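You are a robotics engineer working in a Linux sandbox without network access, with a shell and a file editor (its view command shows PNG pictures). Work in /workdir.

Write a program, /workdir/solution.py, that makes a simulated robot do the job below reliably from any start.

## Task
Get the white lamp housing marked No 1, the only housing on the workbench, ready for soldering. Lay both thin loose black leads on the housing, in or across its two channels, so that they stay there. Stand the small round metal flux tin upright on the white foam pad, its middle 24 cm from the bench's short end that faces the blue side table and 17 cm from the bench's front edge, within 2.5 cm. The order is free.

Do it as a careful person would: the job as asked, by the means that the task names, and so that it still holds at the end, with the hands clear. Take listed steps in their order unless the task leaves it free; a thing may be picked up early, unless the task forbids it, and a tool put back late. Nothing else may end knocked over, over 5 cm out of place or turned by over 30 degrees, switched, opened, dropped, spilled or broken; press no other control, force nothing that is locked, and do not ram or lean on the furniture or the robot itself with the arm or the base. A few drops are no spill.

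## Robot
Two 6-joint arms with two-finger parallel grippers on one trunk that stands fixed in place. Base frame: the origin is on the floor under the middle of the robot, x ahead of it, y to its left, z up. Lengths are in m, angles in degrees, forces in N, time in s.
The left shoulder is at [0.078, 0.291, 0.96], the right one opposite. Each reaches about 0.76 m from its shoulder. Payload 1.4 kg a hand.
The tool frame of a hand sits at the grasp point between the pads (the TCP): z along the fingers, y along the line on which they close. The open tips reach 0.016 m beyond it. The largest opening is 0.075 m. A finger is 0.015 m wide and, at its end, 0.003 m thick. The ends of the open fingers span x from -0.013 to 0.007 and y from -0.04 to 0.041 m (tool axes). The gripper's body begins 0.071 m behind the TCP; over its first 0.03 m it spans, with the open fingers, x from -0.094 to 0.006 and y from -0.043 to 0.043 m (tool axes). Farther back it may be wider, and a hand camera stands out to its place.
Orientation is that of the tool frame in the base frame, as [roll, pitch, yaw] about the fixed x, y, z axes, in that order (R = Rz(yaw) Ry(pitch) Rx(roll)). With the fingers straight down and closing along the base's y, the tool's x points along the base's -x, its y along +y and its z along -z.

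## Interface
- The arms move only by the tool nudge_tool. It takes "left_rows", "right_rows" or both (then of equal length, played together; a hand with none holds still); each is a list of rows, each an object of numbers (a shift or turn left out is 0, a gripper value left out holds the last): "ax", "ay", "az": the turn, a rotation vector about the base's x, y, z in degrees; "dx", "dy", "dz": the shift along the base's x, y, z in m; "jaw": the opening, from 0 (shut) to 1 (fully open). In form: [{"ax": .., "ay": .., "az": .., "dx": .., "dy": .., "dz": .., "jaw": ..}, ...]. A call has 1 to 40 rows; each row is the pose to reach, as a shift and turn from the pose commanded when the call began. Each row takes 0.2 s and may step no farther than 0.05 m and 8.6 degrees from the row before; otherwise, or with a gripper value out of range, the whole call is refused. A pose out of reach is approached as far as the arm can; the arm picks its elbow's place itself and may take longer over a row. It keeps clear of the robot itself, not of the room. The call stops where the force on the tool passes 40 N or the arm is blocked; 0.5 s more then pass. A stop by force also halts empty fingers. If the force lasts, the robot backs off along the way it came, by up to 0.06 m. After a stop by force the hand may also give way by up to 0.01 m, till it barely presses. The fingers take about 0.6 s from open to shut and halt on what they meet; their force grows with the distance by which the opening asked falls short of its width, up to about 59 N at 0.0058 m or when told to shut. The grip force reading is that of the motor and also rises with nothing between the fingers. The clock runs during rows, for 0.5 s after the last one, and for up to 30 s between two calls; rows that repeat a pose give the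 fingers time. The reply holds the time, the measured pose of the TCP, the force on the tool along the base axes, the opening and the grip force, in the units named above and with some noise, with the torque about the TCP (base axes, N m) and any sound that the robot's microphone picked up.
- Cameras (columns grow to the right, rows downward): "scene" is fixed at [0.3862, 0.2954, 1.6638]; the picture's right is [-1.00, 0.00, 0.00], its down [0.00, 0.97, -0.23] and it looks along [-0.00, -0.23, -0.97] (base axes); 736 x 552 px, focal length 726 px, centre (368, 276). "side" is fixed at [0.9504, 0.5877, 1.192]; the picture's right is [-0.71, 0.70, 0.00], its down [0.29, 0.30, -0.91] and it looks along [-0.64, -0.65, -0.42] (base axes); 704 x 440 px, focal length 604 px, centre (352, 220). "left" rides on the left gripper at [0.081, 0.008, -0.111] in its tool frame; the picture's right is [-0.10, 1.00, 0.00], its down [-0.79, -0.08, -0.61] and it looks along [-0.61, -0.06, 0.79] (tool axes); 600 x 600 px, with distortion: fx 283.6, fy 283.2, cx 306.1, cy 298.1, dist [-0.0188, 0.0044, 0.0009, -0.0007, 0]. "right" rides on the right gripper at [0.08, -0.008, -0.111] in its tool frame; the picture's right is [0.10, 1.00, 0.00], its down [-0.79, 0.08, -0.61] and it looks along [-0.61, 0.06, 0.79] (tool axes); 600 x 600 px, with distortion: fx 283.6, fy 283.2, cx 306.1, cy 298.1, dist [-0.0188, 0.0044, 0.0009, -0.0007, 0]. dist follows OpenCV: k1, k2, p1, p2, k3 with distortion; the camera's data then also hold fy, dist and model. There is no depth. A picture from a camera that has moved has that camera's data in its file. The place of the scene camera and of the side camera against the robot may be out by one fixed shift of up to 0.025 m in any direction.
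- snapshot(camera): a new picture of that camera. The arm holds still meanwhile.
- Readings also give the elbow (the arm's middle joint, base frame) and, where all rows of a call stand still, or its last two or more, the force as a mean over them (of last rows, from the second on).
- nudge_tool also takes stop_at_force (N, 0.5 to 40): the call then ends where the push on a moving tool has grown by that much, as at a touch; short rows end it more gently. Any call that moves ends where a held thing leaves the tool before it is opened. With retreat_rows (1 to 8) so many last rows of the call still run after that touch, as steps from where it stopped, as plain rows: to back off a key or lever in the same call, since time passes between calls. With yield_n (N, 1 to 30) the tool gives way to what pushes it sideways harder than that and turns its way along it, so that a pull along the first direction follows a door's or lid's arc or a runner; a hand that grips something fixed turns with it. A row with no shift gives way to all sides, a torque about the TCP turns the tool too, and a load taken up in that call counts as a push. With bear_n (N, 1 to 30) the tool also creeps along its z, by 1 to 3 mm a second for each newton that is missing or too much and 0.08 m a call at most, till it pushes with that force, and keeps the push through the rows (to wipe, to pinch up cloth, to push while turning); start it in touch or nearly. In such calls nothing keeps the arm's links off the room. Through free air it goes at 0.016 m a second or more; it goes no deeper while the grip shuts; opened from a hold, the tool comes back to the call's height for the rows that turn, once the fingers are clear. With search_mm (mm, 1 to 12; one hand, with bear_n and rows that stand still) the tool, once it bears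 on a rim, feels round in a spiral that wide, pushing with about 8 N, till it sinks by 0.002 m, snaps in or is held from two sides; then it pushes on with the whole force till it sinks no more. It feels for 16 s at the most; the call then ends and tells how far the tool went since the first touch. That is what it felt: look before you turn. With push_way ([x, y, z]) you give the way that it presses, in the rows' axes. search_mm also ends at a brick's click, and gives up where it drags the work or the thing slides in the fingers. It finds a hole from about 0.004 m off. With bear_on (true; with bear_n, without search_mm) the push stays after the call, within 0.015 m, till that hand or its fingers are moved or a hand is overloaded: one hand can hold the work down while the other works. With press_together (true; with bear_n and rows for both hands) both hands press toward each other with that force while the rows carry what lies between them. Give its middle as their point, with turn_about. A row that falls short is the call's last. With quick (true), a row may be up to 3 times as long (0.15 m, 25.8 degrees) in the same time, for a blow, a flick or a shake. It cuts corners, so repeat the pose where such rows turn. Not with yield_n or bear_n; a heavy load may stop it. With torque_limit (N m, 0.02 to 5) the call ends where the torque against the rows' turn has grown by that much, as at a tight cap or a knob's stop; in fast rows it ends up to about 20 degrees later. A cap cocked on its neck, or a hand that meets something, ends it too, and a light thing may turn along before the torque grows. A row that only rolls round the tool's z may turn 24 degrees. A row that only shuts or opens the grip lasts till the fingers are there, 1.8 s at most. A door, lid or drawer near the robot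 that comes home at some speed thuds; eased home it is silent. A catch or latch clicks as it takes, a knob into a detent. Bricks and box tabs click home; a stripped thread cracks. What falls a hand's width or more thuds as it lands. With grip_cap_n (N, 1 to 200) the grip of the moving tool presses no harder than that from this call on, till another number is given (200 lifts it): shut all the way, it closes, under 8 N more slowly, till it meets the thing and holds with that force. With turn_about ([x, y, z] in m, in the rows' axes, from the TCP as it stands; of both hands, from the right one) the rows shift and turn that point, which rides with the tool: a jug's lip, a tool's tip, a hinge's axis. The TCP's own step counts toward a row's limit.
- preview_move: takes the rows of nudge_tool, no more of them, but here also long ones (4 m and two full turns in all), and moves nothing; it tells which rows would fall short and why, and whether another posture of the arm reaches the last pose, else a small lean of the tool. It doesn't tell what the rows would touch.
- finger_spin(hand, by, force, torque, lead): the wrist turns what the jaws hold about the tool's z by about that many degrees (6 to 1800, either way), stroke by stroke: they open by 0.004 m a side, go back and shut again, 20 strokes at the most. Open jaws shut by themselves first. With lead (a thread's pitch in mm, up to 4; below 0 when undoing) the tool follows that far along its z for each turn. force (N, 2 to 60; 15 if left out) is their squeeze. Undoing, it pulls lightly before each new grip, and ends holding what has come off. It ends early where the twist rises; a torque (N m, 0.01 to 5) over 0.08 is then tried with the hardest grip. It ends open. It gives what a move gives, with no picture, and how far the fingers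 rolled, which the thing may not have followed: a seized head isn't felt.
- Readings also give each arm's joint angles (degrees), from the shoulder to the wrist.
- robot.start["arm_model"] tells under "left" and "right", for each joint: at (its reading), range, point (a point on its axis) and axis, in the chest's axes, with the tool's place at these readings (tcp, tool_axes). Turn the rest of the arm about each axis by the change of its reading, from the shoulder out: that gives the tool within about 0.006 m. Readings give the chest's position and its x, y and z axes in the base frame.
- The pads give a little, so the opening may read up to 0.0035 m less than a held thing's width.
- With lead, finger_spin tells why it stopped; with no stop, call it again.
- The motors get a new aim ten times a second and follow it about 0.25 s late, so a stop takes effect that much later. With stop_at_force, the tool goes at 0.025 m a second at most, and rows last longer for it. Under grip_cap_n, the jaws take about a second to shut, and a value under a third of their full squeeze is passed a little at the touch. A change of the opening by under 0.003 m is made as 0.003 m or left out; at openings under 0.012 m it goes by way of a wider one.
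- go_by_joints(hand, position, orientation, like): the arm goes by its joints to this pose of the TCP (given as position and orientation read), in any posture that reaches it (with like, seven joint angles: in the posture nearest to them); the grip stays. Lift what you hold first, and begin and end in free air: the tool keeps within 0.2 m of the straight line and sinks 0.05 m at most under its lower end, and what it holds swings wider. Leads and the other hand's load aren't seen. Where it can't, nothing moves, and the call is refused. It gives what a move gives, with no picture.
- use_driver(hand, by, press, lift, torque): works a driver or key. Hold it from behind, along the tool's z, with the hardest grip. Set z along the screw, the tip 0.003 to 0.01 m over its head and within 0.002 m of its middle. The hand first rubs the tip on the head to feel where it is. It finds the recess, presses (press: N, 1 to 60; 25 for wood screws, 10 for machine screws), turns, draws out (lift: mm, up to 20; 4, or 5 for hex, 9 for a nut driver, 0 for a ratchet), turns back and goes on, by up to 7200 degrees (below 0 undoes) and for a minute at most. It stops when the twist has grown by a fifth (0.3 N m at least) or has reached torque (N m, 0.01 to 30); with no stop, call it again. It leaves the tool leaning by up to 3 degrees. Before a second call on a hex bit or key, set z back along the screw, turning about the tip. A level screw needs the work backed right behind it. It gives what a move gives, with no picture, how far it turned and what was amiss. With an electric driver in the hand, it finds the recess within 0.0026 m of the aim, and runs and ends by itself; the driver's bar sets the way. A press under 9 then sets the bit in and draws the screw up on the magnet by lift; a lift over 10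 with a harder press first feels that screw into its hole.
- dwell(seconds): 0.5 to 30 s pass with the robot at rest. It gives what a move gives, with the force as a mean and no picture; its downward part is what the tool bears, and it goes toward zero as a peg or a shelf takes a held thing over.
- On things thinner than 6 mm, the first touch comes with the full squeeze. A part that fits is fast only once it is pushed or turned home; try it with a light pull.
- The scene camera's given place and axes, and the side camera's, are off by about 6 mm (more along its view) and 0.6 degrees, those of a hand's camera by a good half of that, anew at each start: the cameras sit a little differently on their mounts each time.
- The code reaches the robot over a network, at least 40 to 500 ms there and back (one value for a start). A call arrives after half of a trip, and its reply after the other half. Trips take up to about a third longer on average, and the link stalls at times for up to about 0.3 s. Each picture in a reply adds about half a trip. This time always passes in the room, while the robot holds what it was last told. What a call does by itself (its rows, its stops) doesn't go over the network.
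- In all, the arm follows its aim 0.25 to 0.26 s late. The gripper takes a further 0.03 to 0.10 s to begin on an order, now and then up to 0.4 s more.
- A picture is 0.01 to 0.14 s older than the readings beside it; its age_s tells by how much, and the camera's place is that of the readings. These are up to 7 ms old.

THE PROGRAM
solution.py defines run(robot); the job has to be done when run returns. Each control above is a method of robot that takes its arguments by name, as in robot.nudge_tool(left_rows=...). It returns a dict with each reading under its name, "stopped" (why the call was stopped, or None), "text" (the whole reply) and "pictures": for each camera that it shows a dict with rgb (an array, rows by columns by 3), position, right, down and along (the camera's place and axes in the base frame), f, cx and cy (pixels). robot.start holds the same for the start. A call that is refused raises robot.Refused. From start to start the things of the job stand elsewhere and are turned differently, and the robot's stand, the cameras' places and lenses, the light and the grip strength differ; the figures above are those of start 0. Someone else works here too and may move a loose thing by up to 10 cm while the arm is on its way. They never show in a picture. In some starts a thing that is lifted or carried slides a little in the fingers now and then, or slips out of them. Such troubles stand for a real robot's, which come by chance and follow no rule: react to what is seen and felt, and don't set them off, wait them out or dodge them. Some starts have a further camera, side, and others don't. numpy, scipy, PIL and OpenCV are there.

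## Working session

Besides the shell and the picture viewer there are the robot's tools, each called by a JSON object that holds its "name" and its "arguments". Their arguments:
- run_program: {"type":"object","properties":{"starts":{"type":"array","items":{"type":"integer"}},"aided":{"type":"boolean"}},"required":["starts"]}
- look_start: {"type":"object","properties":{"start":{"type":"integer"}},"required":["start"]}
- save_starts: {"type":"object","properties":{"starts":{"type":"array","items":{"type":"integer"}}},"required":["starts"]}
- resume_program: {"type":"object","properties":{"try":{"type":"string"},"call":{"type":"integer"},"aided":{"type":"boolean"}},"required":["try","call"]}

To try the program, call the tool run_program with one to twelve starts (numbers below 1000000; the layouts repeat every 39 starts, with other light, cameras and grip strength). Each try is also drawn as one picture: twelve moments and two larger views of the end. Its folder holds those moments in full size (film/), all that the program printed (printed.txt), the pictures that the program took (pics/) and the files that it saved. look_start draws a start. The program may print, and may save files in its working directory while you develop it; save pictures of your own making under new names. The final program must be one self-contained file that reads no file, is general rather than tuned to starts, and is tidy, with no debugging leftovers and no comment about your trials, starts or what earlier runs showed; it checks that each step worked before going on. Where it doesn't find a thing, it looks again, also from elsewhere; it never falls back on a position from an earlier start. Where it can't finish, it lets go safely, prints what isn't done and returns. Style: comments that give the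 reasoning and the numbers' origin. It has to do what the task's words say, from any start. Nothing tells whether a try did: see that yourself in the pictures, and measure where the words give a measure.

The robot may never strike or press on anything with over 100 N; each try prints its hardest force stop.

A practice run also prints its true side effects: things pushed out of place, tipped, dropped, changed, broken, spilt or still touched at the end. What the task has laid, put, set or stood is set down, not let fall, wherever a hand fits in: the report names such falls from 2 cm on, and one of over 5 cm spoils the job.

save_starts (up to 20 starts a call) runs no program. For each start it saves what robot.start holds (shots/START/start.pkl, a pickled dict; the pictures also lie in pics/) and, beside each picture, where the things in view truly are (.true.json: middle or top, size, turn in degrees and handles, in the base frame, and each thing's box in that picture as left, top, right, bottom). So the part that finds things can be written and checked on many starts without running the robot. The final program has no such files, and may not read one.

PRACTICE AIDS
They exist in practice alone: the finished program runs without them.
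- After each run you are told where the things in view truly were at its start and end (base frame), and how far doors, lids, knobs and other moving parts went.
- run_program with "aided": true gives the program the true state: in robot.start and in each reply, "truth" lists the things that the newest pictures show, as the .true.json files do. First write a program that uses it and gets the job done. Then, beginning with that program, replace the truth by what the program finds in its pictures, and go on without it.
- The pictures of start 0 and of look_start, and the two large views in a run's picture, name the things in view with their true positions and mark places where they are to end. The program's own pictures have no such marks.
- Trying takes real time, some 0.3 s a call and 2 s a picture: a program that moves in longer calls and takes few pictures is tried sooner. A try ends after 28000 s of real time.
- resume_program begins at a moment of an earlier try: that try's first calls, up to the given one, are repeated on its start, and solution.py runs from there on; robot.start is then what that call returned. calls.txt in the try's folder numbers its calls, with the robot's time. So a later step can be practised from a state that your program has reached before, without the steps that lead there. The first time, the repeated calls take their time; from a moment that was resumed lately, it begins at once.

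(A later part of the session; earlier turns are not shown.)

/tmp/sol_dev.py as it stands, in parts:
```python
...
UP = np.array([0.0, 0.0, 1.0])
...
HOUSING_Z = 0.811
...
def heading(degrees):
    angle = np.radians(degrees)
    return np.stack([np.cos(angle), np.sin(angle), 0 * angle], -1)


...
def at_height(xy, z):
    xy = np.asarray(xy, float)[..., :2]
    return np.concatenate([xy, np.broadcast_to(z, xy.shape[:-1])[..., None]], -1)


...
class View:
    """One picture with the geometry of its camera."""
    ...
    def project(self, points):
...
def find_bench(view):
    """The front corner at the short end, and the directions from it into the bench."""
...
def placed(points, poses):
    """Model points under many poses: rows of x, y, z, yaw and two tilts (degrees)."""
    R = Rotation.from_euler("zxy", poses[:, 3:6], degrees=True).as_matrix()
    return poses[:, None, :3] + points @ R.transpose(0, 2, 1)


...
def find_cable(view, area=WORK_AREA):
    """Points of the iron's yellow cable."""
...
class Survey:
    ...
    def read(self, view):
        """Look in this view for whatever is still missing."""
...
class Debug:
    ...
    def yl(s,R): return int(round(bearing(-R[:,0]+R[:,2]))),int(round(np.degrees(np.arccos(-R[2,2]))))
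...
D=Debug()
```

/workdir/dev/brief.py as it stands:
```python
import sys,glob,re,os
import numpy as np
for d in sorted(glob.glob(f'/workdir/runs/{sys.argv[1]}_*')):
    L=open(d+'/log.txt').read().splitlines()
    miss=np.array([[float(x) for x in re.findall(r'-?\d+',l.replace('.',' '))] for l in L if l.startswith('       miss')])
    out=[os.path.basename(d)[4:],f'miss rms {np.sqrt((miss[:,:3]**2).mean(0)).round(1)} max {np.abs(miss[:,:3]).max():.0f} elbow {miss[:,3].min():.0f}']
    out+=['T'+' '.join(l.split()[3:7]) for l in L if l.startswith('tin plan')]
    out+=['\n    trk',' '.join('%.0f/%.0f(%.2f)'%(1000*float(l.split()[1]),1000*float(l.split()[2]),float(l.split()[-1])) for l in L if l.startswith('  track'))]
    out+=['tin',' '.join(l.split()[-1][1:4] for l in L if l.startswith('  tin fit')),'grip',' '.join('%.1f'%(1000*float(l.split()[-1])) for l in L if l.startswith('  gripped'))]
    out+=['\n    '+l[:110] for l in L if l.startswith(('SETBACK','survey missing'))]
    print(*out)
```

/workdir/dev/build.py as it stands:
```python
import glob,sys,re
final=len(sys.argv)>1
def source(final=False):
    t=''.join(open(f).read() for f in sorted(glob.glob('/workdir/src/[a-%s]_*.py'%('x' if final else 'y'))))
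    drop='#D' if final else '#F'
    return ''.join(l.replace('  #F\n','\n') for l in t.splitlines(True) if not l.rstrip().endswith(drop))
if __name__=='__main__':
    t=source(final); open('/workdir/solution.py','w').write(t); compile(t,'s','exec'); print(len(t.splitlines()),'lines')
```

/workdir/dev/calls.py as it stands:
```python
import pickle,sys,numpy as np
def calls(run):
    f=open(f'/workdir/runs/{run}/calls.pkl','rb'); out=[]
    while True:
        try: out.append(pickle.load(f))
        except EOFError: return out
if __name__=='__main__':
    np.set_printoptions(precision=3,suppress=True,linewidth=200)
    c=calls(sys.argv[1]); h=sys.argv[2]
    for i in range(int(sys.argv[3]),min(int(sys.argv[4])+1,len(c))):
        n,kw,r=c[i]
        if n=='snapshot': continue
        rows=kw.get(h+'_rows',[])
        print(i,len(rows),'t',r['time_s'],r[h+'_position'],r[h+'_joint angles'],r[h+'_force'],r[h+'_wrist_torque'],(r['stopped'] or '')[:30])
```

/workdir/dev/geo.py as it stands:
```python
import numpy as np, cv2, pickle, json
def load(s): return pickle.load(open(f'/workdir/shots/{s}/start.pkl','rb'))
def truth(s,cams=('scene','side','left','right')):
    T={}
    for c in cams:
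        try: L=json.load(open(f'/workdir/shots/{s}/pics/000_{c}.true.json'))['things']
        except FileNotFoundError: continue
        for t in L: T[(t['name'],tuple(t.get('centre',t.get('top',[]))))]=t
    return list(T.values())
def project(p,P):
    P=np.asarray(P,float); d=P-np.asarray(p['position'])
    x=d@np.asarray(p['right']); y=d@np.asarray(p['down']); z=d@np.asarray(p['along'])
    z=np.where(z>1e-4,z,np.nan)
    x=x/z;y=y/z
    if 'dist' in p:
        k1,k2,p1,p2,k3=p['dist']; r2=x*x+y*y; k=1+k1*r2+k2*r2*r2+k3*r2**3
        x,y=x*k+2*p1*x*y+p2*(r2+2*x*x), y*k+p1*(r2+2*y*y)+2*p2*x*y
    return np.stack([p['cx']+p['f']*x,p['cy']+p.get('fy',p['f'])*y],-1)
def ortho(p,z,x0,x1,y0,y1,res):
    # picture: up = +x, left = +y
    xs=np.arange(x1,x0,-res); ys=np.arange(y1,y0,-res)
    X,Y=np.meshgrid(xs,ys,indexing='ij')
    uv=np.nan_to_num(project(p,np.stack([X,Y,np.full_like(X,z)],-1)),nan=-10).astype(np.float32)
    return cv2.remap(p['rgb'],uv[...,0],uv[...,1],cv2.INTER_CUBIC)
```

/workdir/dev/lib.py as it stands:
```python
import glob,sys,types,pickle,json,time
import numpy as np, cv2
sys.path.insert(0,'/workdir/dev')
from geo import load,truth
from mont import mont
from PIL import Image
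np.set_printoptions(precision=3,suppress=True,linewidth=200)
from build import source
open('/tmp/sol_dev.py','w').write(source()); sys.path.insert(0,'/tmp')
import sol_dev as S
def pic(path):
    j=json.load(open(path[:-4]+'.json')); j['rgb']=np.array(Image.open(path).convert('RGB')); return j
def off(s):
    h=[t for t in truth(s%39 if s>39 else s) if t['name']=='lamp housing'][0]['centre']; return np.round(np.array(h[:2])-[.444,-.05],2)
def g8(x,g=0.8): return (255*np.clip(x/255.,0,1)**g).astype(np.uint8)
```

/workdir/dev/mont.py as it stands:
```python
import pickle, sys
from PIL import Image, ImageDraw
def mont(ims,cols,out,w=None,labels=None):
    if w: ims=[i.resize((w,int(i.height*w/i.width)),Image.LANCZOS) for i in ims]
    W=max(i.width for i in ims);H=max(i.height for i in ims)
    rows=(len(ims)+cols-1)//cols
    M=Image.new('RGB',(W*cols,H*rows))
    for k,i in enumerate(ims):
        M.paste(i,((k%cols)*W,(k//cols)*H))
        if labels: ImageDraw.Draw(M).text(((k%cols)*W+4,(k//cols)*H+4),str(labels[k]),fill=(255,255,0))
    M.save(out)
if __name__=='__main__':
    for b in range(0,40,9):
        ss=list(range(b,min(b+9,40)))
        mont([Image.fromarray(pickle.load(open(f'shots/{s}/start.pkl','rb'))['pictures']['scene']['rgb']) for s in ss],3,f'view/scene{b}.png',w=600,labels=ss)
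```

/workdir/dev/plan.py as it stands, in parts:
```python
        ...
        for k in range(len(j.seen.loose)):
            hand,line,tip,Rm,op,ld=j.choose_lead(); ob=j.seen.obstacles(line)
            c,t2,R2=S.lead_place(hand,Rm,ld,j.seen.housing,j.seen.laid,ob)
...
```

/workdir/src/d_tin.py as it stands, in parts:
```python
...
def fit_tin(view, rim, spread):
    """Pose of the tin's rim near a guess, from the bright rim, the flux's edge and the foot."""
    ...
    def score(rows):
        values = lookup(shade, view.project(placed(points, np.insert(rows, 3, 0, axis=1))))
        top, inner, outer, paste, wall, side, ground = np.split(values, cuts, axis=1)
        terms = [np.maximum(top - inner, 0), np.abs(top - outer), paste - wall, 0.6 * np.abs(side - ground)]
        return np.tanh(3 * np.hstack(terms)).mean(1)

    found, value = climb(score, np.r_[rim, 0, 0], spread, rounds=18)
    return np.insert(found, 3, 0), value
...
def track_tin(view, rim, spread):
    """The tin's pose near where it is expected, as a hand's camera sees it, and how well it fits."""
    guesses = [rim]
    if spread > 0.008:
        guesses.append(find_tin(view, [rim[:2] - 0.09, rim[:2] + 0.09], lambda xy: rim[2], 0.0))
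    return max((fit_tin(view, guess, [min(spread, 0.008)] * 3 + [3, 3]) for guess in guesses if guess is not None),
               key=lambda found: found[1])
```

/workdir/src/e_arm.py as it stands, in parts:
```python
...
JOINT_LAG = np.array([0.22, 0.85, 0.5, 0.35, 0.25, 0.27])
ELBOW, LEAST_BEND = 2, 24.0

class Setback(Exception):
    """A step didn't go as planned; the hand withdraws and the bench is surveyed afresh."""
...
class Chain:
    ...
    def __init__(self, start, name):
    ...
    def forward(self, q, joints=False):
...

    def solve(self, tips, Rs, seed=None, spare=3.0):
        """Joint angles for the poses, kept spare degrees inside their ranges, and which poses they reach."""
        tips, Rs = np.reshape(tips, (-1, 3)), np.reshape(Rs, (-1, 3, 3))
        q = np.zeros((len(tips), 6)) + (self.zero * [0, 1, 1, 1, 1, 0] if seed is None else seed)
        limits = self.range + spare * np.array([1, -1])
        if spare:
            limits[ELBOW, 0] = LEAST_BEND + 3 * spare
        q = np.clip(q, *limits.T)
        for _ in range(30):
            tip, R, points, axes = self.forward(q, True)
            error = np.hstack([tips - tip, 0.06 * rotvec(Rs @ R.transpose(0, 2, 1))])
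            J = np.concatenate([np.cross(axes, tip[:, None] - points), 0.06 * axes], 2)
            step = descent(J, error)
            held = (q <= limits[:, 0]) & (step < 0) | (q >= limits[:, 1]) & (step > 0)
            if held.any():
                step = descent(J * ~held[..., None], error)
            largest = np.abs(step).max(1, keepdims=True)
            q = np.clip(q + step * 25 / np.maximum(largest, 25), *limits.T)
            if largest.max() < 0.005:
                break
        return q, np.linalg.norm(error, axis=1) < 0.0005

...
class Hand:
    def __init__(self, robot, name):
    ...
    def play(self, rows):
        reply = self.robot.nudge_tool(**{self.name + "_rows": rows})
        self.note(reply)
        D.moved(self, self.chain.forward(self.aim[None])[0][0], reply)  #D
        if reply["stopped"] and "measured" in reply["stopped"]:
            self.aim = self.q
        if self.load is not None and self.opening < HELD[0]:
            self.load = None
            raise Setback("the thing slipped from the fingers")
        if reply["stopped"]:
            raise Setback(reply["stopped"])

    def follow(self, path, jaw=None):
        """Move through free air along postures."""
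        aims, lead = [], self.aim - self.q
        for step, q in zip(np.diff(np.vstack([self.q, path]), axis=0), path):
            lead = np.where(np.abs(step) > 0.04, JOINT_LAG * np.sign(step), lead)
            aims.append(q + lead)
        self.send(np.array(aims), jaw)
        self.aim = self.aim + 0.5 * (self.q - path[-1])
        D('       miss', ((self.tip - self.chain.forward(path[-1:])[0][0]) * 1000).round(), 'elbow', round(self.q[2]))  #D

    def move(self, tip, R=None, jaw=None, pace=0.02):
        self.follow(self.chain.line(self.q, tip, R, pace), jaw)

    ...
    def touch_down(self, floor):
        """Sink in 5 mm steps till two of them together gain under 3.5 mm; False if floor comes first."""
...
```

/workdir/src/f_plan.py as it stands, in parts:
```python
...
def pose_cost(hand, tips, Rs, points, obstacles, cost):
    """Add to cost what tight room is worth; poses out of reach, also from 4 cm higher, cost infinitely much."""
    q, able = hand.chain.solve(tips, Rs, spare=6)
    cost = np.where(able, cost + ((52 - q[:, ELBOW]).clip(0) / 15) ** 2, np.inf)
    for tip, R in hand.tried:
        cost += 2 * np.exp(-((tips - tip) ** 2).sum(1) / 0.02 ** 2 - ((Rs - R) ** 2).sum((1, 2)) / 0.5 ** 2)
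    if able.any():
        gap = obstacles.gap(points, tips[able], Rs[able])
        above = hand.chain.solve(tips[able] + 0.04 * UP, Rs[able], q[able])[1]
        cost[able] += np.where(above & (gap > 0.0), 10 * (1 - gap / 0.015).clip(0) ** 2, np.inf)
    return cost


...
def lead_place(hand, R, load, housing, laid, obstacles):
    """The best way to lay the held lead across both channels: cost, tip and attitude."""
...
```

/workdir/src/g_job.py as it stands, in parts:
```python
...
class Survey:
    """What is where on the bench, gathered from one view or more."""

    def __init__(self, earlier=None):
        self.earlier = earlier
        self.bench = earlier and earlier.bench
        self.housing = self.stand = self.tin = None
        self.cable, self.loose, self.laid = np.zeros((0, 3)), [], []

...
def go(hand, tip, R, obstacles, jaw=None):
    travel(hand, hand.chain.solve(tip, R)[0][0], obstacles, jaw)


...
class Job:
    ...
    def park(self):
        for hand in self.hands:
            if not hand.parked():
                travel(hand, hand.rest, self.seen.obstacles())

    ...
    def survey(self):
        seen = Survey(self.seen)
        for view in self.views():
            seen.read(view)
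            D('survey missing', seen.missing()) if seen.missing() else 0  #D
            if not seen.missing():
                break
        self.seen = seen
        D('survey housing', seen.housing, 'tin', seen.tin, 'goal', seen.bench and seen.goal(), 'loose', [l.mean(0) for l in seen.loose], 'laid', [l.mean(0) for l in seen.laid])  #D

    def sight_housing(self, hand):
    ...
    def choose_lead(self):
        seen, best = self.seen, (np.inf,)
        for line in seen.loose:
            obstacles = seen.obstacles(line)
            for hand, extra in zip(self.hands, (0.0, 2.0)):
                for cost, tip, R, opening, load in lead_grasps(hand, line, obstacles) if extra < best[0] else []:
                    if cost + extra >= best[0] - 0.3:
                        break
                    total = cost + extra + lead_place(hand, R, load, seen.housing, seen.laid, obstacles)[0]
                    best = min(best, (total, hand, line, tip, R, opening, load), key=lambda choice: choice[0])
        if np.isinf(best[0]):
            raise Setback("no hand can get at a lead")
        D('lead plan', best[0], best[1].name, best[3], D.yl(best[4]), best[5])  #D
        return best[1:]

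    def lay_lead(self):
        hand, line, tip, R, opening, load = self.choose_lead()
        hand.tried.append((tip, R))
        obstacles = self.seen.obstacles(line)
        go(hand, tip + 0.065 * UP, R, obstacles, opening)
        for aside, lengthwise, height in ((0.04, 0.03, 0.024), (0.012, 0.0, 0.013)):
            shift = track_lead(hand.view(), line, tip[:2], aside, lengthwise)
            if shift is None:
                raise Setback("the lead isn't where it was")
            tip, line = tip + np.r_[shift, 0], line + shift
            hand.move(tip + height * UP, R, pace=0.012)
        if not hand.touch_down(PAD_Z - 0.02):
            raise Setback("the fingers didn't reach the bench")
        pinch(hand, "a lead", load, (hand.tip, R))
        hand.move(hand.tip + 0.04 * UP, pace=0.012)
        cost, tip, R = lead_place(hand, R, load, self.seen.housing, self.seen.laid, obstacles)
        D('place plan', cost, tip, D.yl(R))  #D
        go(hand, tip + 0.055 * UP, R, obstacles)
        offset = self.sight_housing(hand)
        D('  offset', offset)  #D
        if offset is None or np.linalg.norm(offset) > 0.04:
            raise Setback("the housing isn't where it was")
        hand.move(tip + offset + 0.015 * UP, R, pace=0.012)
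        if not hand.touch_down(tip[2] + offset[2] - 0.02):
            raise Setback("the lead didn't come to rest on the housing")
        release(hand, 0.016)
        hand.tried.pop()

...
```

```bash
cd /workdir && python3 dev/build.py && cat runs/013_start28/scan.txt; cat > dev/tinfit.py <<'E'
from lib import *
T=pickle.load(open('/workdir/dev/tinviews.pkl','rb'))
def mk(t):
    v=S.View.__new__(S.View); v.__dict__.update(t['view']); v.rgb=v.rgb.astype(np.float32); v.hidden=v.hidden.astype(np.float32); return v
if __name__=='__main__':
    for t in T: print(t['run'],t['n'],t['tip'],t['pose'],round(t['value'],2))
E
python3 dev/tinfit.py | cut -c1-120
```

```text
1140 lines
90 -110:83/0.23 -90:84/0.23 -70:83/0.30 -45:84/0.18 0:84/0.19 45:84/0.13 70:84/0.18 90:83/0.21 110:83/0.26
70 -110:84/0.36 -90:84/0.29 -70:84/0.12 -45:84/0.26 0:84/0.26 45:84/0.26 70:84/0.19 90:84/0.19 110:84/0.16
110 -110:83/0.37 -90:83/0.23 -70:83/0.32 -45:83/0.25 0:83/0.19 45:83/0.18 70:83/0.15 90:83/0.17 110:83/0.27
010_start3 59 [ 0.548 -0.091  0.841] [ 0.587 -0.108  0.792  0.    -2.338  0.289] 0.76
010_start3 61 [ 0.566 -0.089  0.806] [ 0.588 -0.108  0.792  0.    -2.271  0.745] 0.77
011_start1 59 [ 0.548 -0.095  0.841] [ 0.581 -0.104  0.794  0.     0.064  1.166] 0.73
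011_start1 61 [ 0.563 -0.081  0.808] [ 0.577 -0.107  0.795  0.     0.925  1.204] 0.73
011_start15 60 [ 0.599 -0.038  0.843] [ 0.633 -0.058  0.802  0.    -0.926 -0.825] 0.71
011_start15 62 [ 0.618 -0.034  0.816] [ 0.633 -0.058  0.801  0.    -0.948 -0.778] 0.69
011_start15 85 [0.519 0.202 0.835] [0.542 0.175 0.784 0.    0.351 4.503] 0.68
011_start15 87 [0.517 0.191 0.8  ] [0.543 0.175 0.784 0.    0.779 3.695] 0.67
011_start2 75 [ 0.606 -0.136  0.843] [ 0.628 -0.162  0.793  0.    -1.624  2.182] 0.68
011_start2 77 [ 0.61  -0.14   0.806] [ 0.631 -0.162  0.791  0.    -1.787  1.754] 0.76
011_start21 60 [ 0.545 -0.102  0.845] [ 0.583 -0.103  0.802  0.    -0.231 -2.25 ] 0.74
011_start21 62 [ 0.563 -0.081  0.814] [ 0.581 -0.103  0.803  0.    -0.904 -1.985] 0.72
011_start21 77 [0.525 0.161 0.839] [ 0.546  0.144  0.783  0.    -0.5    0.91 ] 0.7
011_start21 79 [0.521 0.157 0.799] [ 0.546  0.144  0.784  0.     1.119 -0.438] 0.69
011_start24 55 [ 0.594 -0.05   0.844] [ 0.631 -0.054  0.806  0.     3.443 -1.135] 0.73
011_start24 57 [ 0.611 -0.032  0.821] [ 0.629 -0.053  0.806  0.     3.374 -0.17 ] 0.75
011_start24 72 [0.501 0.142 0.837] [ 0.535  0.136  0.791  0.     1.83  -1.454] 0.65
011_start24 74 [0.505 0.138 0.804] [ 0.534  0.133  0.785  0.    -0.335 -1.894] 0.61
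011_start30 57 [ 0.547 -0.093  0.843] [ 0.578 -0.103  0.808  0.     4.213 -0.249] 0.74
011_start30 59 [ 0.558 -0.08   0.823] [ 0.579 -0.102  0.806  0.     3.493 -0.476] 0.72
011_start35 56 [ 0.596 -0.15   0.842] [ 0.632 -0.155  0.804  0.     1.565 -1.429] 0.77
011_start35 58 [ 0.616 -0.133  0.82 ] [ 0.632 -0.152  0.804  0.     0.27  -1.336] 0.72
011_start7 59 [ 0.496 -0.052  0.84 ] [ 0.536 -0.059  0.794  0.    -2.228 -0.755] 0.73
011_start7 61 [ 0.517 -0.038  0.805] [ 0.535 -0.058  0.794  0.    -2.619 -0.331] 0.73
011_start8 58 [ 0.598 -0.099  0.843] [ 0.635 -0.109  0.797  0.    -1.661 -0.406] 0.76
011_start8 60 [ 0.613 -0.09   0.81 ] [ 0.635 -0.107  0.796  0.    -1.52  -0.11 ] 0.78
011_start8 75 [0.56  0.153 0.834] [ 0.587  0.14   0.782  0.     0.581 -0.248] 0.68
011_start8 77 [0.568 0.162 0.795] [0.587 0.141 0.782 0.    0.843 1.517] 0.68
011_start9 58 [ 0.594 -0.051  0.843] [ 0.633 -0.052  0.806  0.     1.381 -2.719] 0.76
011_start9 60 [ 0.613 -0.032  0.82 ] [ 0.633 -0.05   0.805  0.     0.362 -2.794] 0.73
011_start9 75 [0.526 0.181 0.834] [ 0.553  0.16   0.784  0.    -0.72   0.383] 0.67
011_start9 77 [0.541 0.188 0.797] [ 0.555  0.163  0.783  0.    -1.359  0.884] 0.65
012_start17 157 [ 0.543 -0.067  0.9  ] [ 0.597 -0.077  0.803  0.    -5.054  0.91 ] 0.57
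012_start17 159 [ 0.569 -0.087  0.856] [ 0.596 -0.072  0.805  0.    -4.807 -0.846] 0.61
012_start17 161 [ 0.571 -0.089  0.819] [ 0.591 -0.069  0.807  0.    -3.576 -0.787] 0.63
012_start17 183 [0.519 0.15  0.891] [ 0.566  0.136  0.791  0.    -2.197 -4.026] 0.64
012_start17 185 [0.543 0.155 0.838] [ 0.565  0.142  0.788  0.    -2.608 -4.079] 0.68
012_start17 187 [0.548 0.166 0.799] [ 0.562  0.144  0.789  0.    -3.008 -4.155] 0.67
012_start21 59 [ 0.539 -0.107  0.897] [ 0.587 -0.104  0.802  0.    -0.2   -2.163] 0.7
012_start21 61 [ 0.561 -0.089  0.85 ] [ 0.584 -0.102  0.803  0.    -1.002 -1.189] 0.73
012_start21 63 [ 0.562 -0.082  0.812] [ 0.581 -0.103  0.803  0.    -0.811 -1.352] 0.71
012_start21 80 [0.539 0.121 0.893] [0.572 0.152 0.791 0.    1.065 5.758] 0.64
012_start21 82 [0.55  0.13  0.836] [0.572 0.153 0.789 0.    3.102 4.648] 0.64
012_start21 84 [0.566 0.127 0.805] [ 0.572  0.154  0.785  0.    -2.257  0.13 ] 0.64
012_start28 68 [ 0.536 -0.125  0.894] [  0.548  -0.132   0.829   0.     -6.624 -14.534] 0.71
012_start28 70 [ 0.523 -0.122  0.872] [ 0.556 -0.134  0.82   0.    14.968 -8.925] 0.66
012_start28 72 [ 0.536 -0.113  0.835] [  0.56   -0.13    0.81    0.     13.968 -10.139] 0.66
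012_start28 94 [ 0.544 -0.146  0.898] [ 0.587 -0.102  0.804  0.     0.328 -2.608] 0.69
012_start28 96 [ 0.568 -0.13   0.852] [ 0.583 -0.101  0.805  0.     0.989 -1.801] 0.71
012_start28 98 [ 0.573 -0.128  0.815] [ 0.584 -0.101  0.803  0.    -0.017 -1.223] 0.69
012_start28 127 [0.582 0.095 0.852] [ 0.557  0.089  0.793  0.    -2.752 -3.197] 0.71
012_start28 129 [0.523 0.117 0.776] [ 0.548  0.094  0.788  0.    -1.038 -4.055] 0.6
012_start28 131 [0.512 0.115 0.805] [ 0.549  0.093  0.79   0.    -1.346 -2.951] 0.69
012_start28 153 [0.532 0.06  0.852] [ 0.551  0.087  0.793  0.    -1.337 -3.789] 0.65
012_start28 155 [0.537 0.08  0.813] [ 0.551  0.09   0.79   0.    -1.68  -3.953] 0.67
012_start28 157 [0.503 0.108 0.8  ] [ 0.549  0.092  0.791  0.    -2.443 -3.775] 0.67
012_start28 179 [0.512 0.065 0.894] [0.554 0.088 0.801 0.    0.699 2.009] 0.65
012_start28 181 [0.536 0.067 0.851] [0.553 0.089 0.797 0.    0.643 1.7  ] 0.65
012_start28 183 [0.538 0.066 0.806] [ 0.551  0.091  0.79   0.    -4.791 -3.365] 0.63
012_start49 58 [ 0.587 -0.164  0.896] [ 0.634 -0.158  0.792  0.    -1.399  0.487] 0.7
012_start49 60 [ 0.604 -0.151  0.84 ] [ 0.633 -0.158  0.792  0.    -1.258  0.718] 0.76
012_start49 62 [ 0.608 -0.141  0.806] [ 0.634 -0.157  0.792  0.    -1.286  1.069] 0.8
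012_start54 59 [ 0.592 -0.051  0.896] [ 0.636 -0.056  0.802  0.    -0.365 -1.967] 0.71
012_start54 61 [ 0.61  -0.041  0.851] [ 0.634 -0.054  0.801  0.    -0.418 -2.217] 0.73
012_start54 63 [ 0.616 -0.034  0.815] [ 0.634 -0.052  0.801  0.    -1.09  -2.184] 0.7
012_start54 80 [0.498 0.143 0.887] [0.539 0.146 0.786 0.    5.641 5.362] 0.64
012_start54 82 [0.511 0.137 0.837] [0.539 0.146 0.787 0.    4.787 5.687] 0.65
012_start54 84 [0.513 0.13  0.799] [0.54  0.146 0.784 0.    1.579 0.97 ] 0.64
012_start58 59 [ 0.487 -0.06   0.894] [ 0.526 -0.063  0.783  0.    -0.703  3.775] 0.7
012_start58 61 [ 0.496 -0.052  0.831] [ 0.527 -0.064  0.784  0.    -0.495  3.932] 0.78
012_start58 63 [ 0.505 -0.046  0.799] [ 0.528 -0.066  0.786  0.    -1.946  3.835] 0.83
012_start7 58 [ 0.493 -0.063  0.896] [ 0.538 -0.06   0.792  0.    -1.901 -0.778] 0.68
012_start7 60 [ 0.509 -0.049  0.839] [ 0.537 -0.057  0.793  0.    -2.411 -0.497] 0.75
012_start7 62 [ 0.516 -0.039  0.806] [ 0.535 -0.057  0.793  0.    -2.549  0.077] 0.77
012_start77 57 [ 0.591 -0.15   0.897] [ 0.625 -0.16   0.792  0.     0.36   3.056] 0.71
012_start77 59 [ 0.598 -0.147  0.843] [ 0.63  -0.158  0.79   0.     0.493  2.965] 0.75
012_start77 61 [ 0.611 -0.137  0.807] [ 0.63  -0.16   0.791  0.     0.092  2.675] 0.76
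012_start77 79 [0.587 0.115 0.896] [ 0.609  0.09   0.784  0.    -1.755  2.16 ] 0.62
012_start77 81 [0.597 0.123 0.827] [0.607 0.09  0.786 0.    1.788 4.978] 0.67
012_start77 83 [0.608 0.118 0.803] [0.608 0.087 0.784 0.    3.853 2.683] 0.67
```

```bash
cd /workdir && python3 - <<'E'
import sys; sys.path.insert(0,'dev')
from tinfit import *
ims=[]
for t in T:
    if t['run']=='012_start28' and t['n'] in (68,70,72,94):
        v=mk(t); im=g8(v.rgb,0.7).copy()
        ring=S.TIN_RADIUS*S.heading(np.arange(0,360,10.))
        for pts,c in ((ring,(255,0,0)),(ring*0.93-0.023*S.UP,(0,255,255))):
            for p in v.project(S.placed(pts,t['pose'][None])[0]): cv2.circle(im,tuple(np.int32(p.round())),1,c,-1)
        ims.append(Image.fromarray(im[150:500,100:500]))
mont(ims,2,'/workdir/view/a.png',w=600)
E
python3 dev/calls.py 012_start28 right 64 96; sed -n '/pic #68/,/pic #74/p' runs/012_start28/log.txt | cut -c1-160; grep -n "survey housing\|^shift\|^mount\|tin plan" runs/012_start28/log.txt | cut -c1-170 | head -12
```

```text
65 18 t 121.8 [0.2226, -0.5472, 1.0105] [-55.8, 15.8, 0.0, 79.7, 85.0, 90.6, -3.5] [2.2, -3.6, 0.5] [-0.07, 0.03, -0.07] 
67 20 t 129.2 [0.5315, -0.1304, 0.9098] [14.2, 26.8, 0.0, 95.7, 17.2, 66.7, -24.9] [-6.5, -1.0, 0.2] [-0.01, -0.04, -0.11] 
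69 3 t 132.2 [0.5177, -0.1274, 0.8879] [15.0, 25.9, 0.0, 102.7, 10.7, 67.0, -24.6] [6.1, -0.3, -1.1] [-0.01, 0.04, 0.1] 
71 5 t 134.2 [0.5311, -0.1184, 0.8507] [15.7, 32.6, 0.0, 101.8, 4.7, 67.3, -24.0] [-5.7, -2.3, 0.4] [0.0, 0.07, 0.07] 
73 4 t 135.8 [0.5336, -0.1139, 0.8142] [16.1, 37.6, 0.0, 103.1, -2.0, 67.6, -23.2] [-0.9, -1.6, 2.5] [-0.01, 0.06, 0.06] 
75 1 t 136.9 [0.534, -0.1137, 0.8143] [16.2, 37.7, 0.0, 103.2, -2.2, 67.7, -23.0] [-0.9, 0.2, 1.2] [0.0, 0.08, 0.04] 
76 1 t 137.9 [0.5349, -0.1137, 0.8156] [16.1, 37.6, 0.0, 103.0, -2.0, 67.8, -23.0] [3.3, -0.3, -0.5] [0.04, 0.12, 0.05] 
77 1 t 138.8 [0.5347, -0.1139, 0.8153] [16.1, 37.6, 0.0, 102.9, -1.8, 67.7, -23.0] [-1.7, -1.4, -0.5] [0.01, -0.01, 0.01] 
78 4 t 140.2 [0.5362, -0.1135, 0.8633] [16.1, 32.3, 0.0, 99.2, 7.0, 67.7, -23.0] [-0.4, -0.9, -2.9] [0.05, -0.08, 0.04] 
79 23 t 145.4 [0.2231, -0.5435, 1.0166] [-55.5, 14.6, 0.0, 79.7, 85.3, 90.2, -3.5] [2.8, -4.0, 1.2] [-0.01, -0.02, 0.08] 
82 0 t 153.2 [0.2228, -0.5434, 1.0165] [-55.5, 14.6, 0.0, 79.7, 85.3, 90.3, -3.5] [2.2, -1.6, 0.9] [0.0, -0.03, 0.05] 
84 0 t 156.0 [0.2228, -0.5433, 1.0166] [-55.5, 14.5, 0.0, 79.7, 85.3, 90.3, -3.5] [2.3, -2.3, 0.9] [-0.01, 0.01, 0.05] 
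86 0 t 160.4 [0.2227, -0.5433, 1.0166] [-55.5, 14.5, 0.0, 79.8, 85.3, 90.3, -3.5] [2.5, -3.7, 0.0] [-0.01, -0.03, 0.02] 
87 20 t 165.0 [0.4715, -0.0575, 0.956] [28.1, 53.0, 0.0, 32.1, 84.0, 90.3, 28.1] [3.0, 1.2, 1.2] [0.07, -0.13, 0.05] 
89 6 t 167.5 [0.416, -0.0817, 0.9747] [33.7, 21.4, 0.0, 80.5, 57.7, 103.4, 31.5] [4.1, 2.3, 3.4] [0.03, 0.09, 0.03] 
91 18 t 172.4 [0.224, -0.5461, 1.0142] [-55.6, 15.6, 0.0, 79.1, 85.4, 90.4, -3.5] [3.3, -3.3, 2.4] [0.01, 0.04, -0.04] 
93 19 t 179.4 [0.537, -0.1433, 0.9134] [25.1, 28.9, 0.0, 91.2, 23.0, 119.2, 32.7] [3.9, 1.4, 2.4] [-0.03, 0.18, 0.1] 
95 6 t 183.0 [0.561, -0.1277, 0.867] [25.6, 38.4, 0.0, 87.0, 18.0, 119.5, 33.3] [-4.8, -3.6, 0.4] [0.0, 0.13, 0.07] 
    pic #68 right
  tin candidate [0.6 -0.0984] 0.5524 0.9955
  tin candidate [0.5659 -0.1051] 0.459 0.707
  tin fit [0.5481 -0.132 0.8292 0. -6.6244 -14.5342] 0.7052
      #69 t132 r [0.5226 -0.122 0.8724] aim [0. 0.002 0.004] F [6. -0. -1.] op 0.0214 
       miss [-1. -1. 0.] elbow 103
    pic #70 right
  tin fit [0.5563 -0.1335 0.8195 0. 14.9681 -8.9255] 0.6585
      #71 t134 r [0.5359 -0.1129 0.8352] aim [0.002 0.003 -0.003] F [-6. -2. 0.] op 0.0214 
       miss [0. -1. -0.] elbow 102
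    pic #72 right
  tin fit [0.5599 -0.1296 0.8102 0. 13.968 -10.1386] 0.659
      #73 t136 r [0.5385 -0.1084 0.7988] aim [-0.004 0. -0.007] F [-1. -2. 2.] op 0.0214 
       miss [-1. -0. -3.] elbow 103
  at depth [-0.0011 -0. -0.0027]
    pic #74 right
8:mount left [-0.0058 -0.0019 0.0034]
10:mount right [0.0049 -0.0001 0.0022]
23:shift [0.0013 -0.0121 0.0118] seen [0.4334 -0.0684 0.8233]
35:survey housing [0.4335 -0.0684 0.811 91.9971 0. 0.] tin [0.5723 -0.1282 0.795] goal [0.5514 0.1469] loose ([0.6349 0.1604], [0.4957 0.0889]) laid ()
85:survey housing [0.4334 -0.0685 0.811 92.031 0. 0.] tin [0.5723 -0.1283 0.795] goal [0.5514 0.1469] loose ([0.6349 0.1604]) laid ([0.4355 -0.0498])
168:survey housing None tin [0.5723 -0.1282 0.795] goal [0.5514 0.1469] loose () laid ()
169:tin plan 3.185 right 1 (48, 46) [0.5514 0.1469 0.785] (48, 46)
240:survey housing None tin [0.5723 -0.1282 0.795] goal [0.5514 0.1469] loose () laid ()
241:tin plan 3.281 right -1 (-18, 46) [0.5514 0.1469 0.785] (27, 46)
321:survey housing None tin [0.5384 0.0844 0.785] goal [0.5514 0.1469] loose () laid ()
322:tin plan 0.0016 left -1 (-120, 19) [0.5514 0.1469 0.785] (-120, 19)
392:survey housing None tin [0.537 0.0858 0.785] goal [0.5514 0.1469] loose () laid ()
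```

View /workdir/view/a.png

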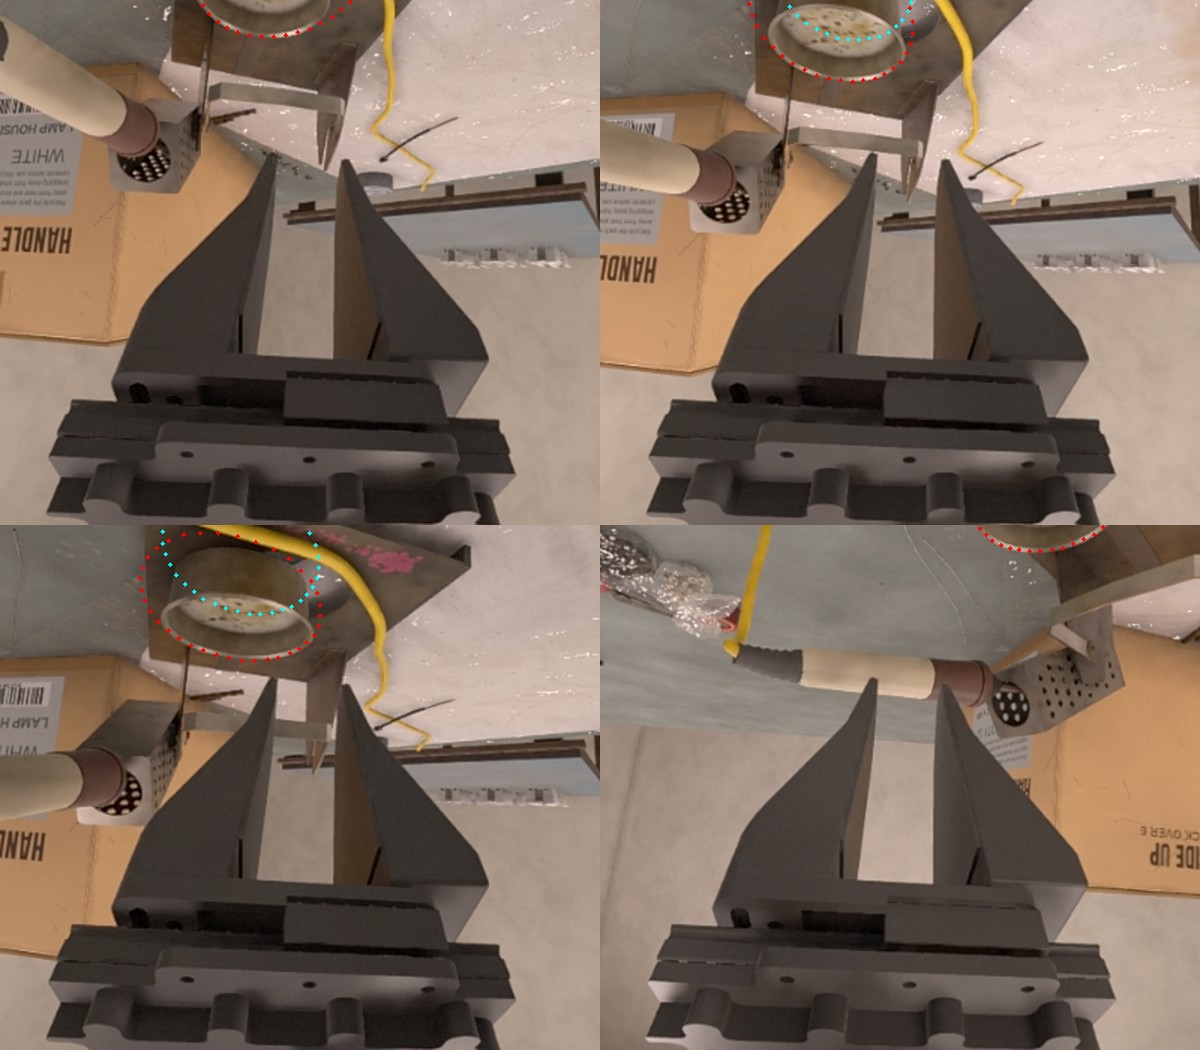

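```bash
cd /workdir && python3 - <<'E'
import re
p='/workdir/src/d_tin.py'; t=open(p).read()
t=t.replace('''        return np.tanh(3 * np.hstack(terms)).mean(1)

    found, value''','''        unlikely = ((np.hypot(rows[:, 3], rows[:, 4]) - 5).clip(0) / 5) ** 2 + ((rows[:, 2] - rim[2]) / 0.02) ** 2
        return np.tanh(3 * np.hstack(terms)).mean(1) - 0.04 * unlikely

    found, value''')
t=t.replace('''    return max((fit_tin(view, guess, [min(spread, 0.008)] * 3 + [3, 3]) for guess in guesses if guess is not None),
               key=lambda found: found[1])''','''    return max((fit_tin(view, guess, [min(spread, 0.008)] * 3 + [3, 3]) for guess in guesses if guess is not None),
               key=lambda found: found[1])''')
open(p,'w').write(t)
E
cat > dev/tintest.py <<'E'
from tinfit import *
rng=np.random.default_rng(1)
bad=0; N=0; vals=[]
for t in T:
    if t['tip'][2]<0.83 or (t['run']=='012_start28' and t['n'] in (70,72)): continue
    ref=t['pose'][:3].copy()
    if t['run']=='012_start28' and t['n']==68: ref=np.array([0.592,-0.105,0.803])
    nominal=0.795 if ref[1]<0 else 0.785
    v=mk(t); row=[]
    for k in range(3):
        a=rng.uniform(0,360); g=np.r_[ref[:2]+rng.uniform(0.01,0.04)*S.heading(a)[:2],nominal]
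        pose,val=S.track_tin(v,g,0.012); e=np.linalg.norm(pose[:3]-ref); N+=1; bad+=e>0.008
        row.append('%.0f(%.2f)'%(e*1000,val)); vals.append(val)
    if max(float(r.split('(')[0]) for r in row)>4: print(t['run'],t['n'],*row,pose)
print(bad,N,np.percentile(vals,[0,5,50]))
E
time python3 dev/tintest.py
```

```text
011_start1 59 6(0.73) 6(0.73) 6(0.74) [ 0.577 -0.108  0.796  0.     1.412  2.022]
011_start24 72 7(0.65) 0(0.65) 7(0.65) [ 0.536  0.132  0.785  0.    -2.11   1.836]
0 132 [0.561 0.622 0.698]
real	2m48.259s
user	2m39.626s
sys	0m10.199s
```

```bash
cd /workdir && python3 - <<'E'
import sys,glob; sys.path.insert(0,'dev')
from calls import calls
import collections,re,os
C=collections.Counter()
for d in glob.glob('/workdir/runs/*/calls.pkl'):
    for n,k,r in calls(d.split('/')[-2]):
        if r.get('stopped'): C[re.sub(r'[\d.]+','N',r['stopped'])]+=1
for k,v in C.items(): print(v,k)
E
python3 - <<'E'
import sys; sys.path.insert(0,'/workdir/dev')
from lib import *
sh=pickle.load(open('/workdir/dev/shifts.pkl','rb'))
out=[]
for s in range(39):
    if s not in sh: continue
    st=load(s); v=S.View(st['pictures']['scene'],np.array(sh[s])); b=S.find_bench(v)
    if b is None: continue
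    g=b[0]+0.17*b[1]+0.24*b[2]; c=S.find_cable(v)
    out.append((s,int(1000*np.linalg.norm(c-g,axis=1).min())))
print(out)
E
```

```text
1 stopped in row N (right hand): the force on the tool passed its limit at N N (the readings are from after the stop); the commanded pose is now the measured one
5 stopped in row N (left hand): the force on the tool passed its limit at N N (the readings are from after the stop); the commanded pose is now the measured one
[(0, 84), (1, 88), (2, 88), (3, 92), (4, 88), (5, 92), (6, 94), (7, 92), (8, 80), (9, 89), (10, 88), (11, 90), (12, 89), (14, 86), (15, 89), (16, 93), (17, 91), (18, 88), (19, 76), (20, 92), (21, 90), (22, 89), (23, 92), (24, 90), (25, 87), (26, 89), (27, 89), (28, 93), (29, 86), (30, 87), (31, 90), (32, 93), (33, 88), (34, 88), (35, 88), (36, 90), (37, 91), (38, 88)]
```

```bash
cd /workdir && cp -r src src_v2 && python3 - <<'E'
def sub(p,*pairs):
    p='/workdir/src/'+p; t=open(p).read()
    for a,b in zip(pairs[::2],pairs[1::2]):
        assert t.count(a)==1,(p,a,t.count(a)); t=t.replace(a,b)
    open(p,'w').write(t)
sub('e_arm.py',
'ELBOW, LEAST_BEND = 2, 24.0','ELBOW, WRIST = 2, 3',
'''        limits = self.range + spare * np.array([1, -1])
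        if spare:
            limits[ELBOW, 0] = LEAST_BEND + 3 * spare
        q = np.clip(q, *limits.T)
''','''        q = np.clip(q, *self.limits(q, spare))
''',
'''            held = (q <= limits[:, 0]) & (step < 0) | (q >= limits[:, 1]) & (step > 0)
''','''            low, high = self.limits(q, spare)
            held = (q <= low) & (step < 0) | (q >= high) & (step > 0)
''',
'''np.maximum(largest, 25), *limits.T)''','''np.maximum(largest, 25), low, high)''',
'''    def solve(self, tips''','''    def limits(self, q, spare):
        low, high = self.range[:, 0] + spare + 0 * q, self.range[:, 1] - spare + 0 * q
        if spare:
            low[:, ELBOW] = 24 + 3 * spare
            high[:, WRIST] = np.minimum(high[:, WRIST], 78 - spare + 0.4 * (q[:, ELBOW] - 40).clip(0))
        return low, high

    def solve(self, tips''',
'''        if reply["stopped"] and "measured" in reply["stopped"]:''','''        if reply["stopped"]:''',
'''        self.aim = self.aim + 0.5 * (self.q - path[-1])
''','''        self.aim = self.aim + 0.5 * (self.q - path[-1]).clip(-2, 2)
''',
'''round(self.q[2]))  #D
''','''round(self.q[2]), round(self.q[3]))  #D
        if np.linalg.norm(self.tip - self.chain.forward(path[-1:])[0][0]) > 0.035:
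            raise Setback("the hand didn't get where it was sent")
''')
sub('f_plan.py','(52 - q[:, ELBOW])','(58 - q[:, ELBOW])')
sub('g_job.py',
'''        self.earlier = earlier
        self.bench = earlier and earlier.bench
''','''        self.bench = bench
''','def __init__(self, earlier=None)','def __init__(self, bench=None)','Survey(self.seen)','Survey(self.seen.bench)',
'''        self.seen = seen
''','''        self.seen = seen
        self.park()
''',
'''                    total = cost + extra + lead_place(hand, R, load, seen.housing, seen.laid, obstacles)[0]
                    best = min(best, (total, hand, line, tip, R, opening, load), key=lambda choice: choice[0])
''','''                    more, place, turned = lead_place(hand, R, load, seen.housing, seen.laid, obstacles)
                    if cost + extra + more < best[0]:
                        best = cost + extra + more, hand, line, tip, R, opening, load, place, turned
''',
'hand, line, tip, R, opening, load = self.choose_lead()','hand, line, tip, R, opening, load, place, turned = self.choose_lead()',
'''        hand.move(hand.tip + 0.04 * UP, pace=0.012)
        cost, tip, R = lead_place(hand, R, load, self.seen.housing, self.seen.laid, obstacles)
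        D('place plan', cost, tip, D.yl(R))  #D
        go(hand, tip + 0.055 * UP, R, obstacles)
''','''        hand.move(hand.tip + 0.02 * UP, pace=0.01)
        hand.move(at_height(hand.tip, HOUSING_Z + 0.04))
        D('place plan', place, D.yl(turned))  #D
        go(hand, place + 0.055 * UP, turned, obstacles)
''',
'''        hand.move(tip + offset + 0.015 * UP, R, pace=0.012)
        if not hand.touch_down(tip[2] + offset[2] - 0.02):''','''        hand.move(place + offset + 0.015 * UP, turned, pace=0.012)
        if not hand.touch_down(place[2] + offset[2] - 0.02):''')
t=open('/workdir/dev/plan.py').read()
t=t.replace("hand,line,tip,Rm,op,ld=j.choose_lead()","hand,line,tip,Rm,op,ld,_,_=j.choose_lead()")
open('/workdir/dev/plan.py','w').write(t)
t=open('/workdir/dev/brief.py').read()
t=t.replace("elbow {miss[:,3].min():.0f}'","elbow {miss[:,3].min():.0f}'")
open('/workdir/dev/brief.py','w').write(t)
E
cat > dev/sub.py <<'E'
def sub(p,*pairs):
    p='/workdir/src/'+p; t=open(p).read()
    for a,b in zip(pairs[::2],pairs[1::2]):
        assert t.count(a)==1,(p,a,t.count(a)); t=t.replace(a,b)
    open(p,'w').write(t)
E
python3 dev/build.py && time python3 dev/plan.py 2>&1 | cut -c1-170
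```

```text
1149 lines
0 [0. 0.] [] l(-6, 17)>0 e67,60 c0.3 l(21, 24)>-1 e58,54 c0.2 Tr1(42, 49)>27 [ 0.   -0.03] Tl1(36, 19)>36 [0. 0.] 10s
1 [0. 0.] [] l(15, 17)>-3 e58,58 c0.3 l(-9, 31)>-7 e65,75 c0.0 Tr1(48, 49)>48 [0. 0.] 6s
2 [ 0.05 -0.05] [] l(2, 31)>-12 e94,54 c0.7 l(11, 38)>-11 e58,53 c0.5 Tr1(48, 49)>33 [ 0.   -0.03] Tl-1(-42, 31)>-42 [0. 0.] 10s
3 [0. 0.] [] l(-15, 17)>-1 e66,58 c0.3 l(-31, 24)>-7 e99,56 c0.4 Tr1(48, 49)>33 [ 0.   -0.03] Tl-1(-96, 19)>-96 [0. 0.] 11s
4 [0. 0.] [] l(10, 24)>-5 e61,56 c0.1 l(87, 17)>2 e78,55 c0.2 Tr1(48, 49)>48 [0. 0.] 8s
5 [-0.05  0.05] [] l(-2, 17)>-4 e91,78 c0.0 l(7, 17)>1 e109,87 c0.0 Tl-1(-60, 31)>-60 [0. 0.] 9s
6 [0. 0.] [] l(78, 17)>2 e88,59 c0.3 l(7, 24)>4 e79,55 c0.2 Tr1(48, 49)>33 [ 0.   -0.03] Tl1(6, 19)>6 [0. 0.] 11s
7 [-0.05  0.05] [] l(12, 17)>-4 e74,78 c0.0 l(4, 24)>-4 e71,99 c0.0 Tl-1(-60, 34)>-60 [0. 0.] 9s
8 [0.05 0.  ] [] l(6, 31)>2 e84,62 c0.3 l(-15, 31)>-17 e75,57 c0.3 Tr1(48, 49)>33 [-0.03 -0.03] Tl-1(-36, 28)>-36 [0. 0.] 8s
9 [0.05 0.05] [] l(5, 24)>0 e66,55 c0.1 l(16, 24)>12 e53,68 c0.0 Tr1(48, 49)>33 [-0.06 -0.06] Tl-1(-42, 22)>-42 [0. 0.] 8s
10 [ 0.05 -0.05] [] l(-101, 31)>-12 e58,52 c0.9 l(-63, 38)>-5 e59,50 c0.7 Tr1(54, 49)>24 [ 0.   -0.03] Tl-1(-42, 31)>-42 [0. 0.] 10s
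11 [0. 0.] [] l(71, 17)>1 e85,60 c0.3 l(0, 24)>-6 e72,57 c0.1 Tr1(48, 49)>48 [0. 0.] 7s
12 [-0.05  0.05] [] l(-75, 17)>2 e86,79 c0.0 l(17, 17)>12 e81,88 c0.0 Tl-1(-60, 31)>-60 [0. 0.] 8s
14 [0.05 0.  ] [] l(7, 24)>-4 e60,57 c0.3 l(-21, 31)>-3 e103,54 c0.2 Tr1(36, 49)>36 [-0.03 -0.03] Tl-1(-42, 28)>-42 [0. 0.] 12s
15 [0.05 0.05] [] l(-85, 24)>-5 e73,56 c0.1 l(16, 38)>5 e47,91 c0.0 Tr1(48, 49)>33 [-0.06 -0.06] Tl1(24, 22)>24 [0. 0.] 11s
16 [0.05 0.  ] [] l(-29, 24)>-3 e74,57 c0.3 l(16, 31)>-9 e88,55 c0.4 Tr1(54, 49)>39 [-0.03 -0.03] Tl1(12, 25)>12 [0. 0.] 13s
17 [0. 0.] [] l(-57, 17)>-1 e67,59 c0.3 l(-63, 38)>-2 e52,79 c0.0 Tr1(48, 49)>48 [0. 0.] 8s
18 [0. 0.] [] l(-7, 24)>-2 e69,55 c0.2 l(-57, 17)>1 e75,56 c0.1 Tr1(48, 49)>48 [0. 0.] 6s
19 [-0.05  0.05] ["the iron's stand"] l(4, 17)>2 e80,75 c0.0 l(-49, 17)>-6 e107,89 c0.0 Tl-1(-84, 34)>-84 [0. 0.] 6s
20 [0.   0.05] [] l(16, 17)>1 e74,59 c0.0 l(-17, 17)>-5 e66,74 c0.0 Tl-1(-60, 37)>-60 [0. 0.] 8s
21 [0. 0.] ['a lead'] l(-20, 24)>-7 e53,62 c0.0 Tr1(42, 49)>27 [ 0.   -0.03] Tl1(36, 19)>36 [0. 0.] 9s
22 [0.05 0.  ] [] l(15, 24)>-1 e59,56 c0.4 l(-51, 31)>-8 e84,55 c0.4 Tr1(54, 49)>39 [-0.03 -0.03] Tl1(12, 25)>12 [0. 0.] 9s
23 [ 0.05 -0.05] [] l(-23, 31)>-17 e77,54 c0.8 l(24, 38)>-12 e50,53 c0.5 Tr1(48, 49)>33 [ 0.   -0.03] Tl1(0, 31)>0 [0. 0.] 11s
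24 [0.05 0.05] [] l(-4, 24)>-4 e80,55 c0.2 l(-34, 38)>6 e54,91 c0.0 Tr1(48, 49)>33 [-0.06 -0.06] Tl1(18, 22)>18 [0. 0.] 11s
25 [-0.05  0.05] [] l(-32, 17)>2 e100,76 c0.0 l(-2, 17)>-3 e83,88 c0.0 Tl-1(-60, 31)>-60 [0. 0.] 9s
26 [0. 0.] [] l(-39, 24)>1 e87,68 c0.3 l(-72, 38)>-5 e55,80 c0.0 Tr1(36, 49)>51 [0. 0.] 8s
27 [0. 0.] [] l(2, 17)>-5 e88,59 c0.3 l(2, 24)>1 e69,51 c0.4 Tr1(36, 49)>51 [0. 0.] 7s
28 [0. 0.] [] l(-52, 17)>-4 e74,59 c0.3 l(23, 38)>-8 e62,88 c0.0 Tr1(36, 49)>51 [0. 0.] 6s
29 [0.   0.05] [] l(-17, 17)>-5 e73,62 c0.0 l(17, 17)>3 e79,72 c0.0 Tl-1(-60, 37)>-60 [0. 0.] 7s
30 [0. 0.] [] l(-2, 24)>-4 e58,61 c0.0 l(-36, 17)>3 e79,55 c0.2 Tr1(48, 49)>48 [0. 0.] 7s
31 [0.   0.05] [] l(-16, 17)>-4 e72,62 c0.0 l(78, 17)>0 e92,75 c0.0 Tl-1(-60, 37)>-60 [0. 0.] 8s
32 [0. 0.] [] l(15, 17)>1 e66,60 c0.3 l(-26, 24)>-1 e88,55 c0.2 Tr1(36, 49)>36 [ 0.   -0.03] Tl-1(-90, 19)>-90 [0. 0.] 12s
33 [0.05 0.  ] [] l(14, 24)>-4 e70,58 c0.3 l(43, 31)>-9 e77,55 c0.4 Tr1(66, 49)>36 [-0.03 -0.03] Tl1(12, 25)>12 [0. 0.] 11s
34 [0.05 0.  ] [] l(-23, 24)>0 e82,56 c0.4 l(3, 31)>-13 e77,59 c0.3 Tr1(48, 49)>48 [-0.06  0.  ] Tl-1(-60, 22)>-45 [0. 0.] 15s
35 [ 0.05 -0.05] [] l(-53, 31)>-14 e57,57 c0.6 l(-29, 38)>-12 e62,54 c0.4 Tr1(48, 49)>33 [ 0.   -0.03] Tl-1(-42, 31)>-42 [0. 0.] 10s
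36 [ 0.05 -0.05] [] l(-38, 31)>-15 e63,53 c0.8 l(0, 38)>-8 e97,54 c0.9 Tr1(48, 49)>33 [ 0.   -0.03] Tl-1(-42, 31)>-42 [0. 0.] 16s
37 [0. 0.] [] l(-2, 17)>2 e81,59 c0.3 l(5, 24)>-3 e97,55 c0.1 Tr1(48, 49)>48 [0. 0.] 7s
38 [ 0.05 -0.05] [] l(-29, 31)>-13 e82,58 c0.6 l(19, 38)>-13 e54,53 c0.5 Tr1(42, 49)>27 [ 0.   -0.03] Tl-1(-42, 31)>-42 [0. 0.] 8s
real	5m51.929s
user	5m48.101s
sys	0m8.296s
```

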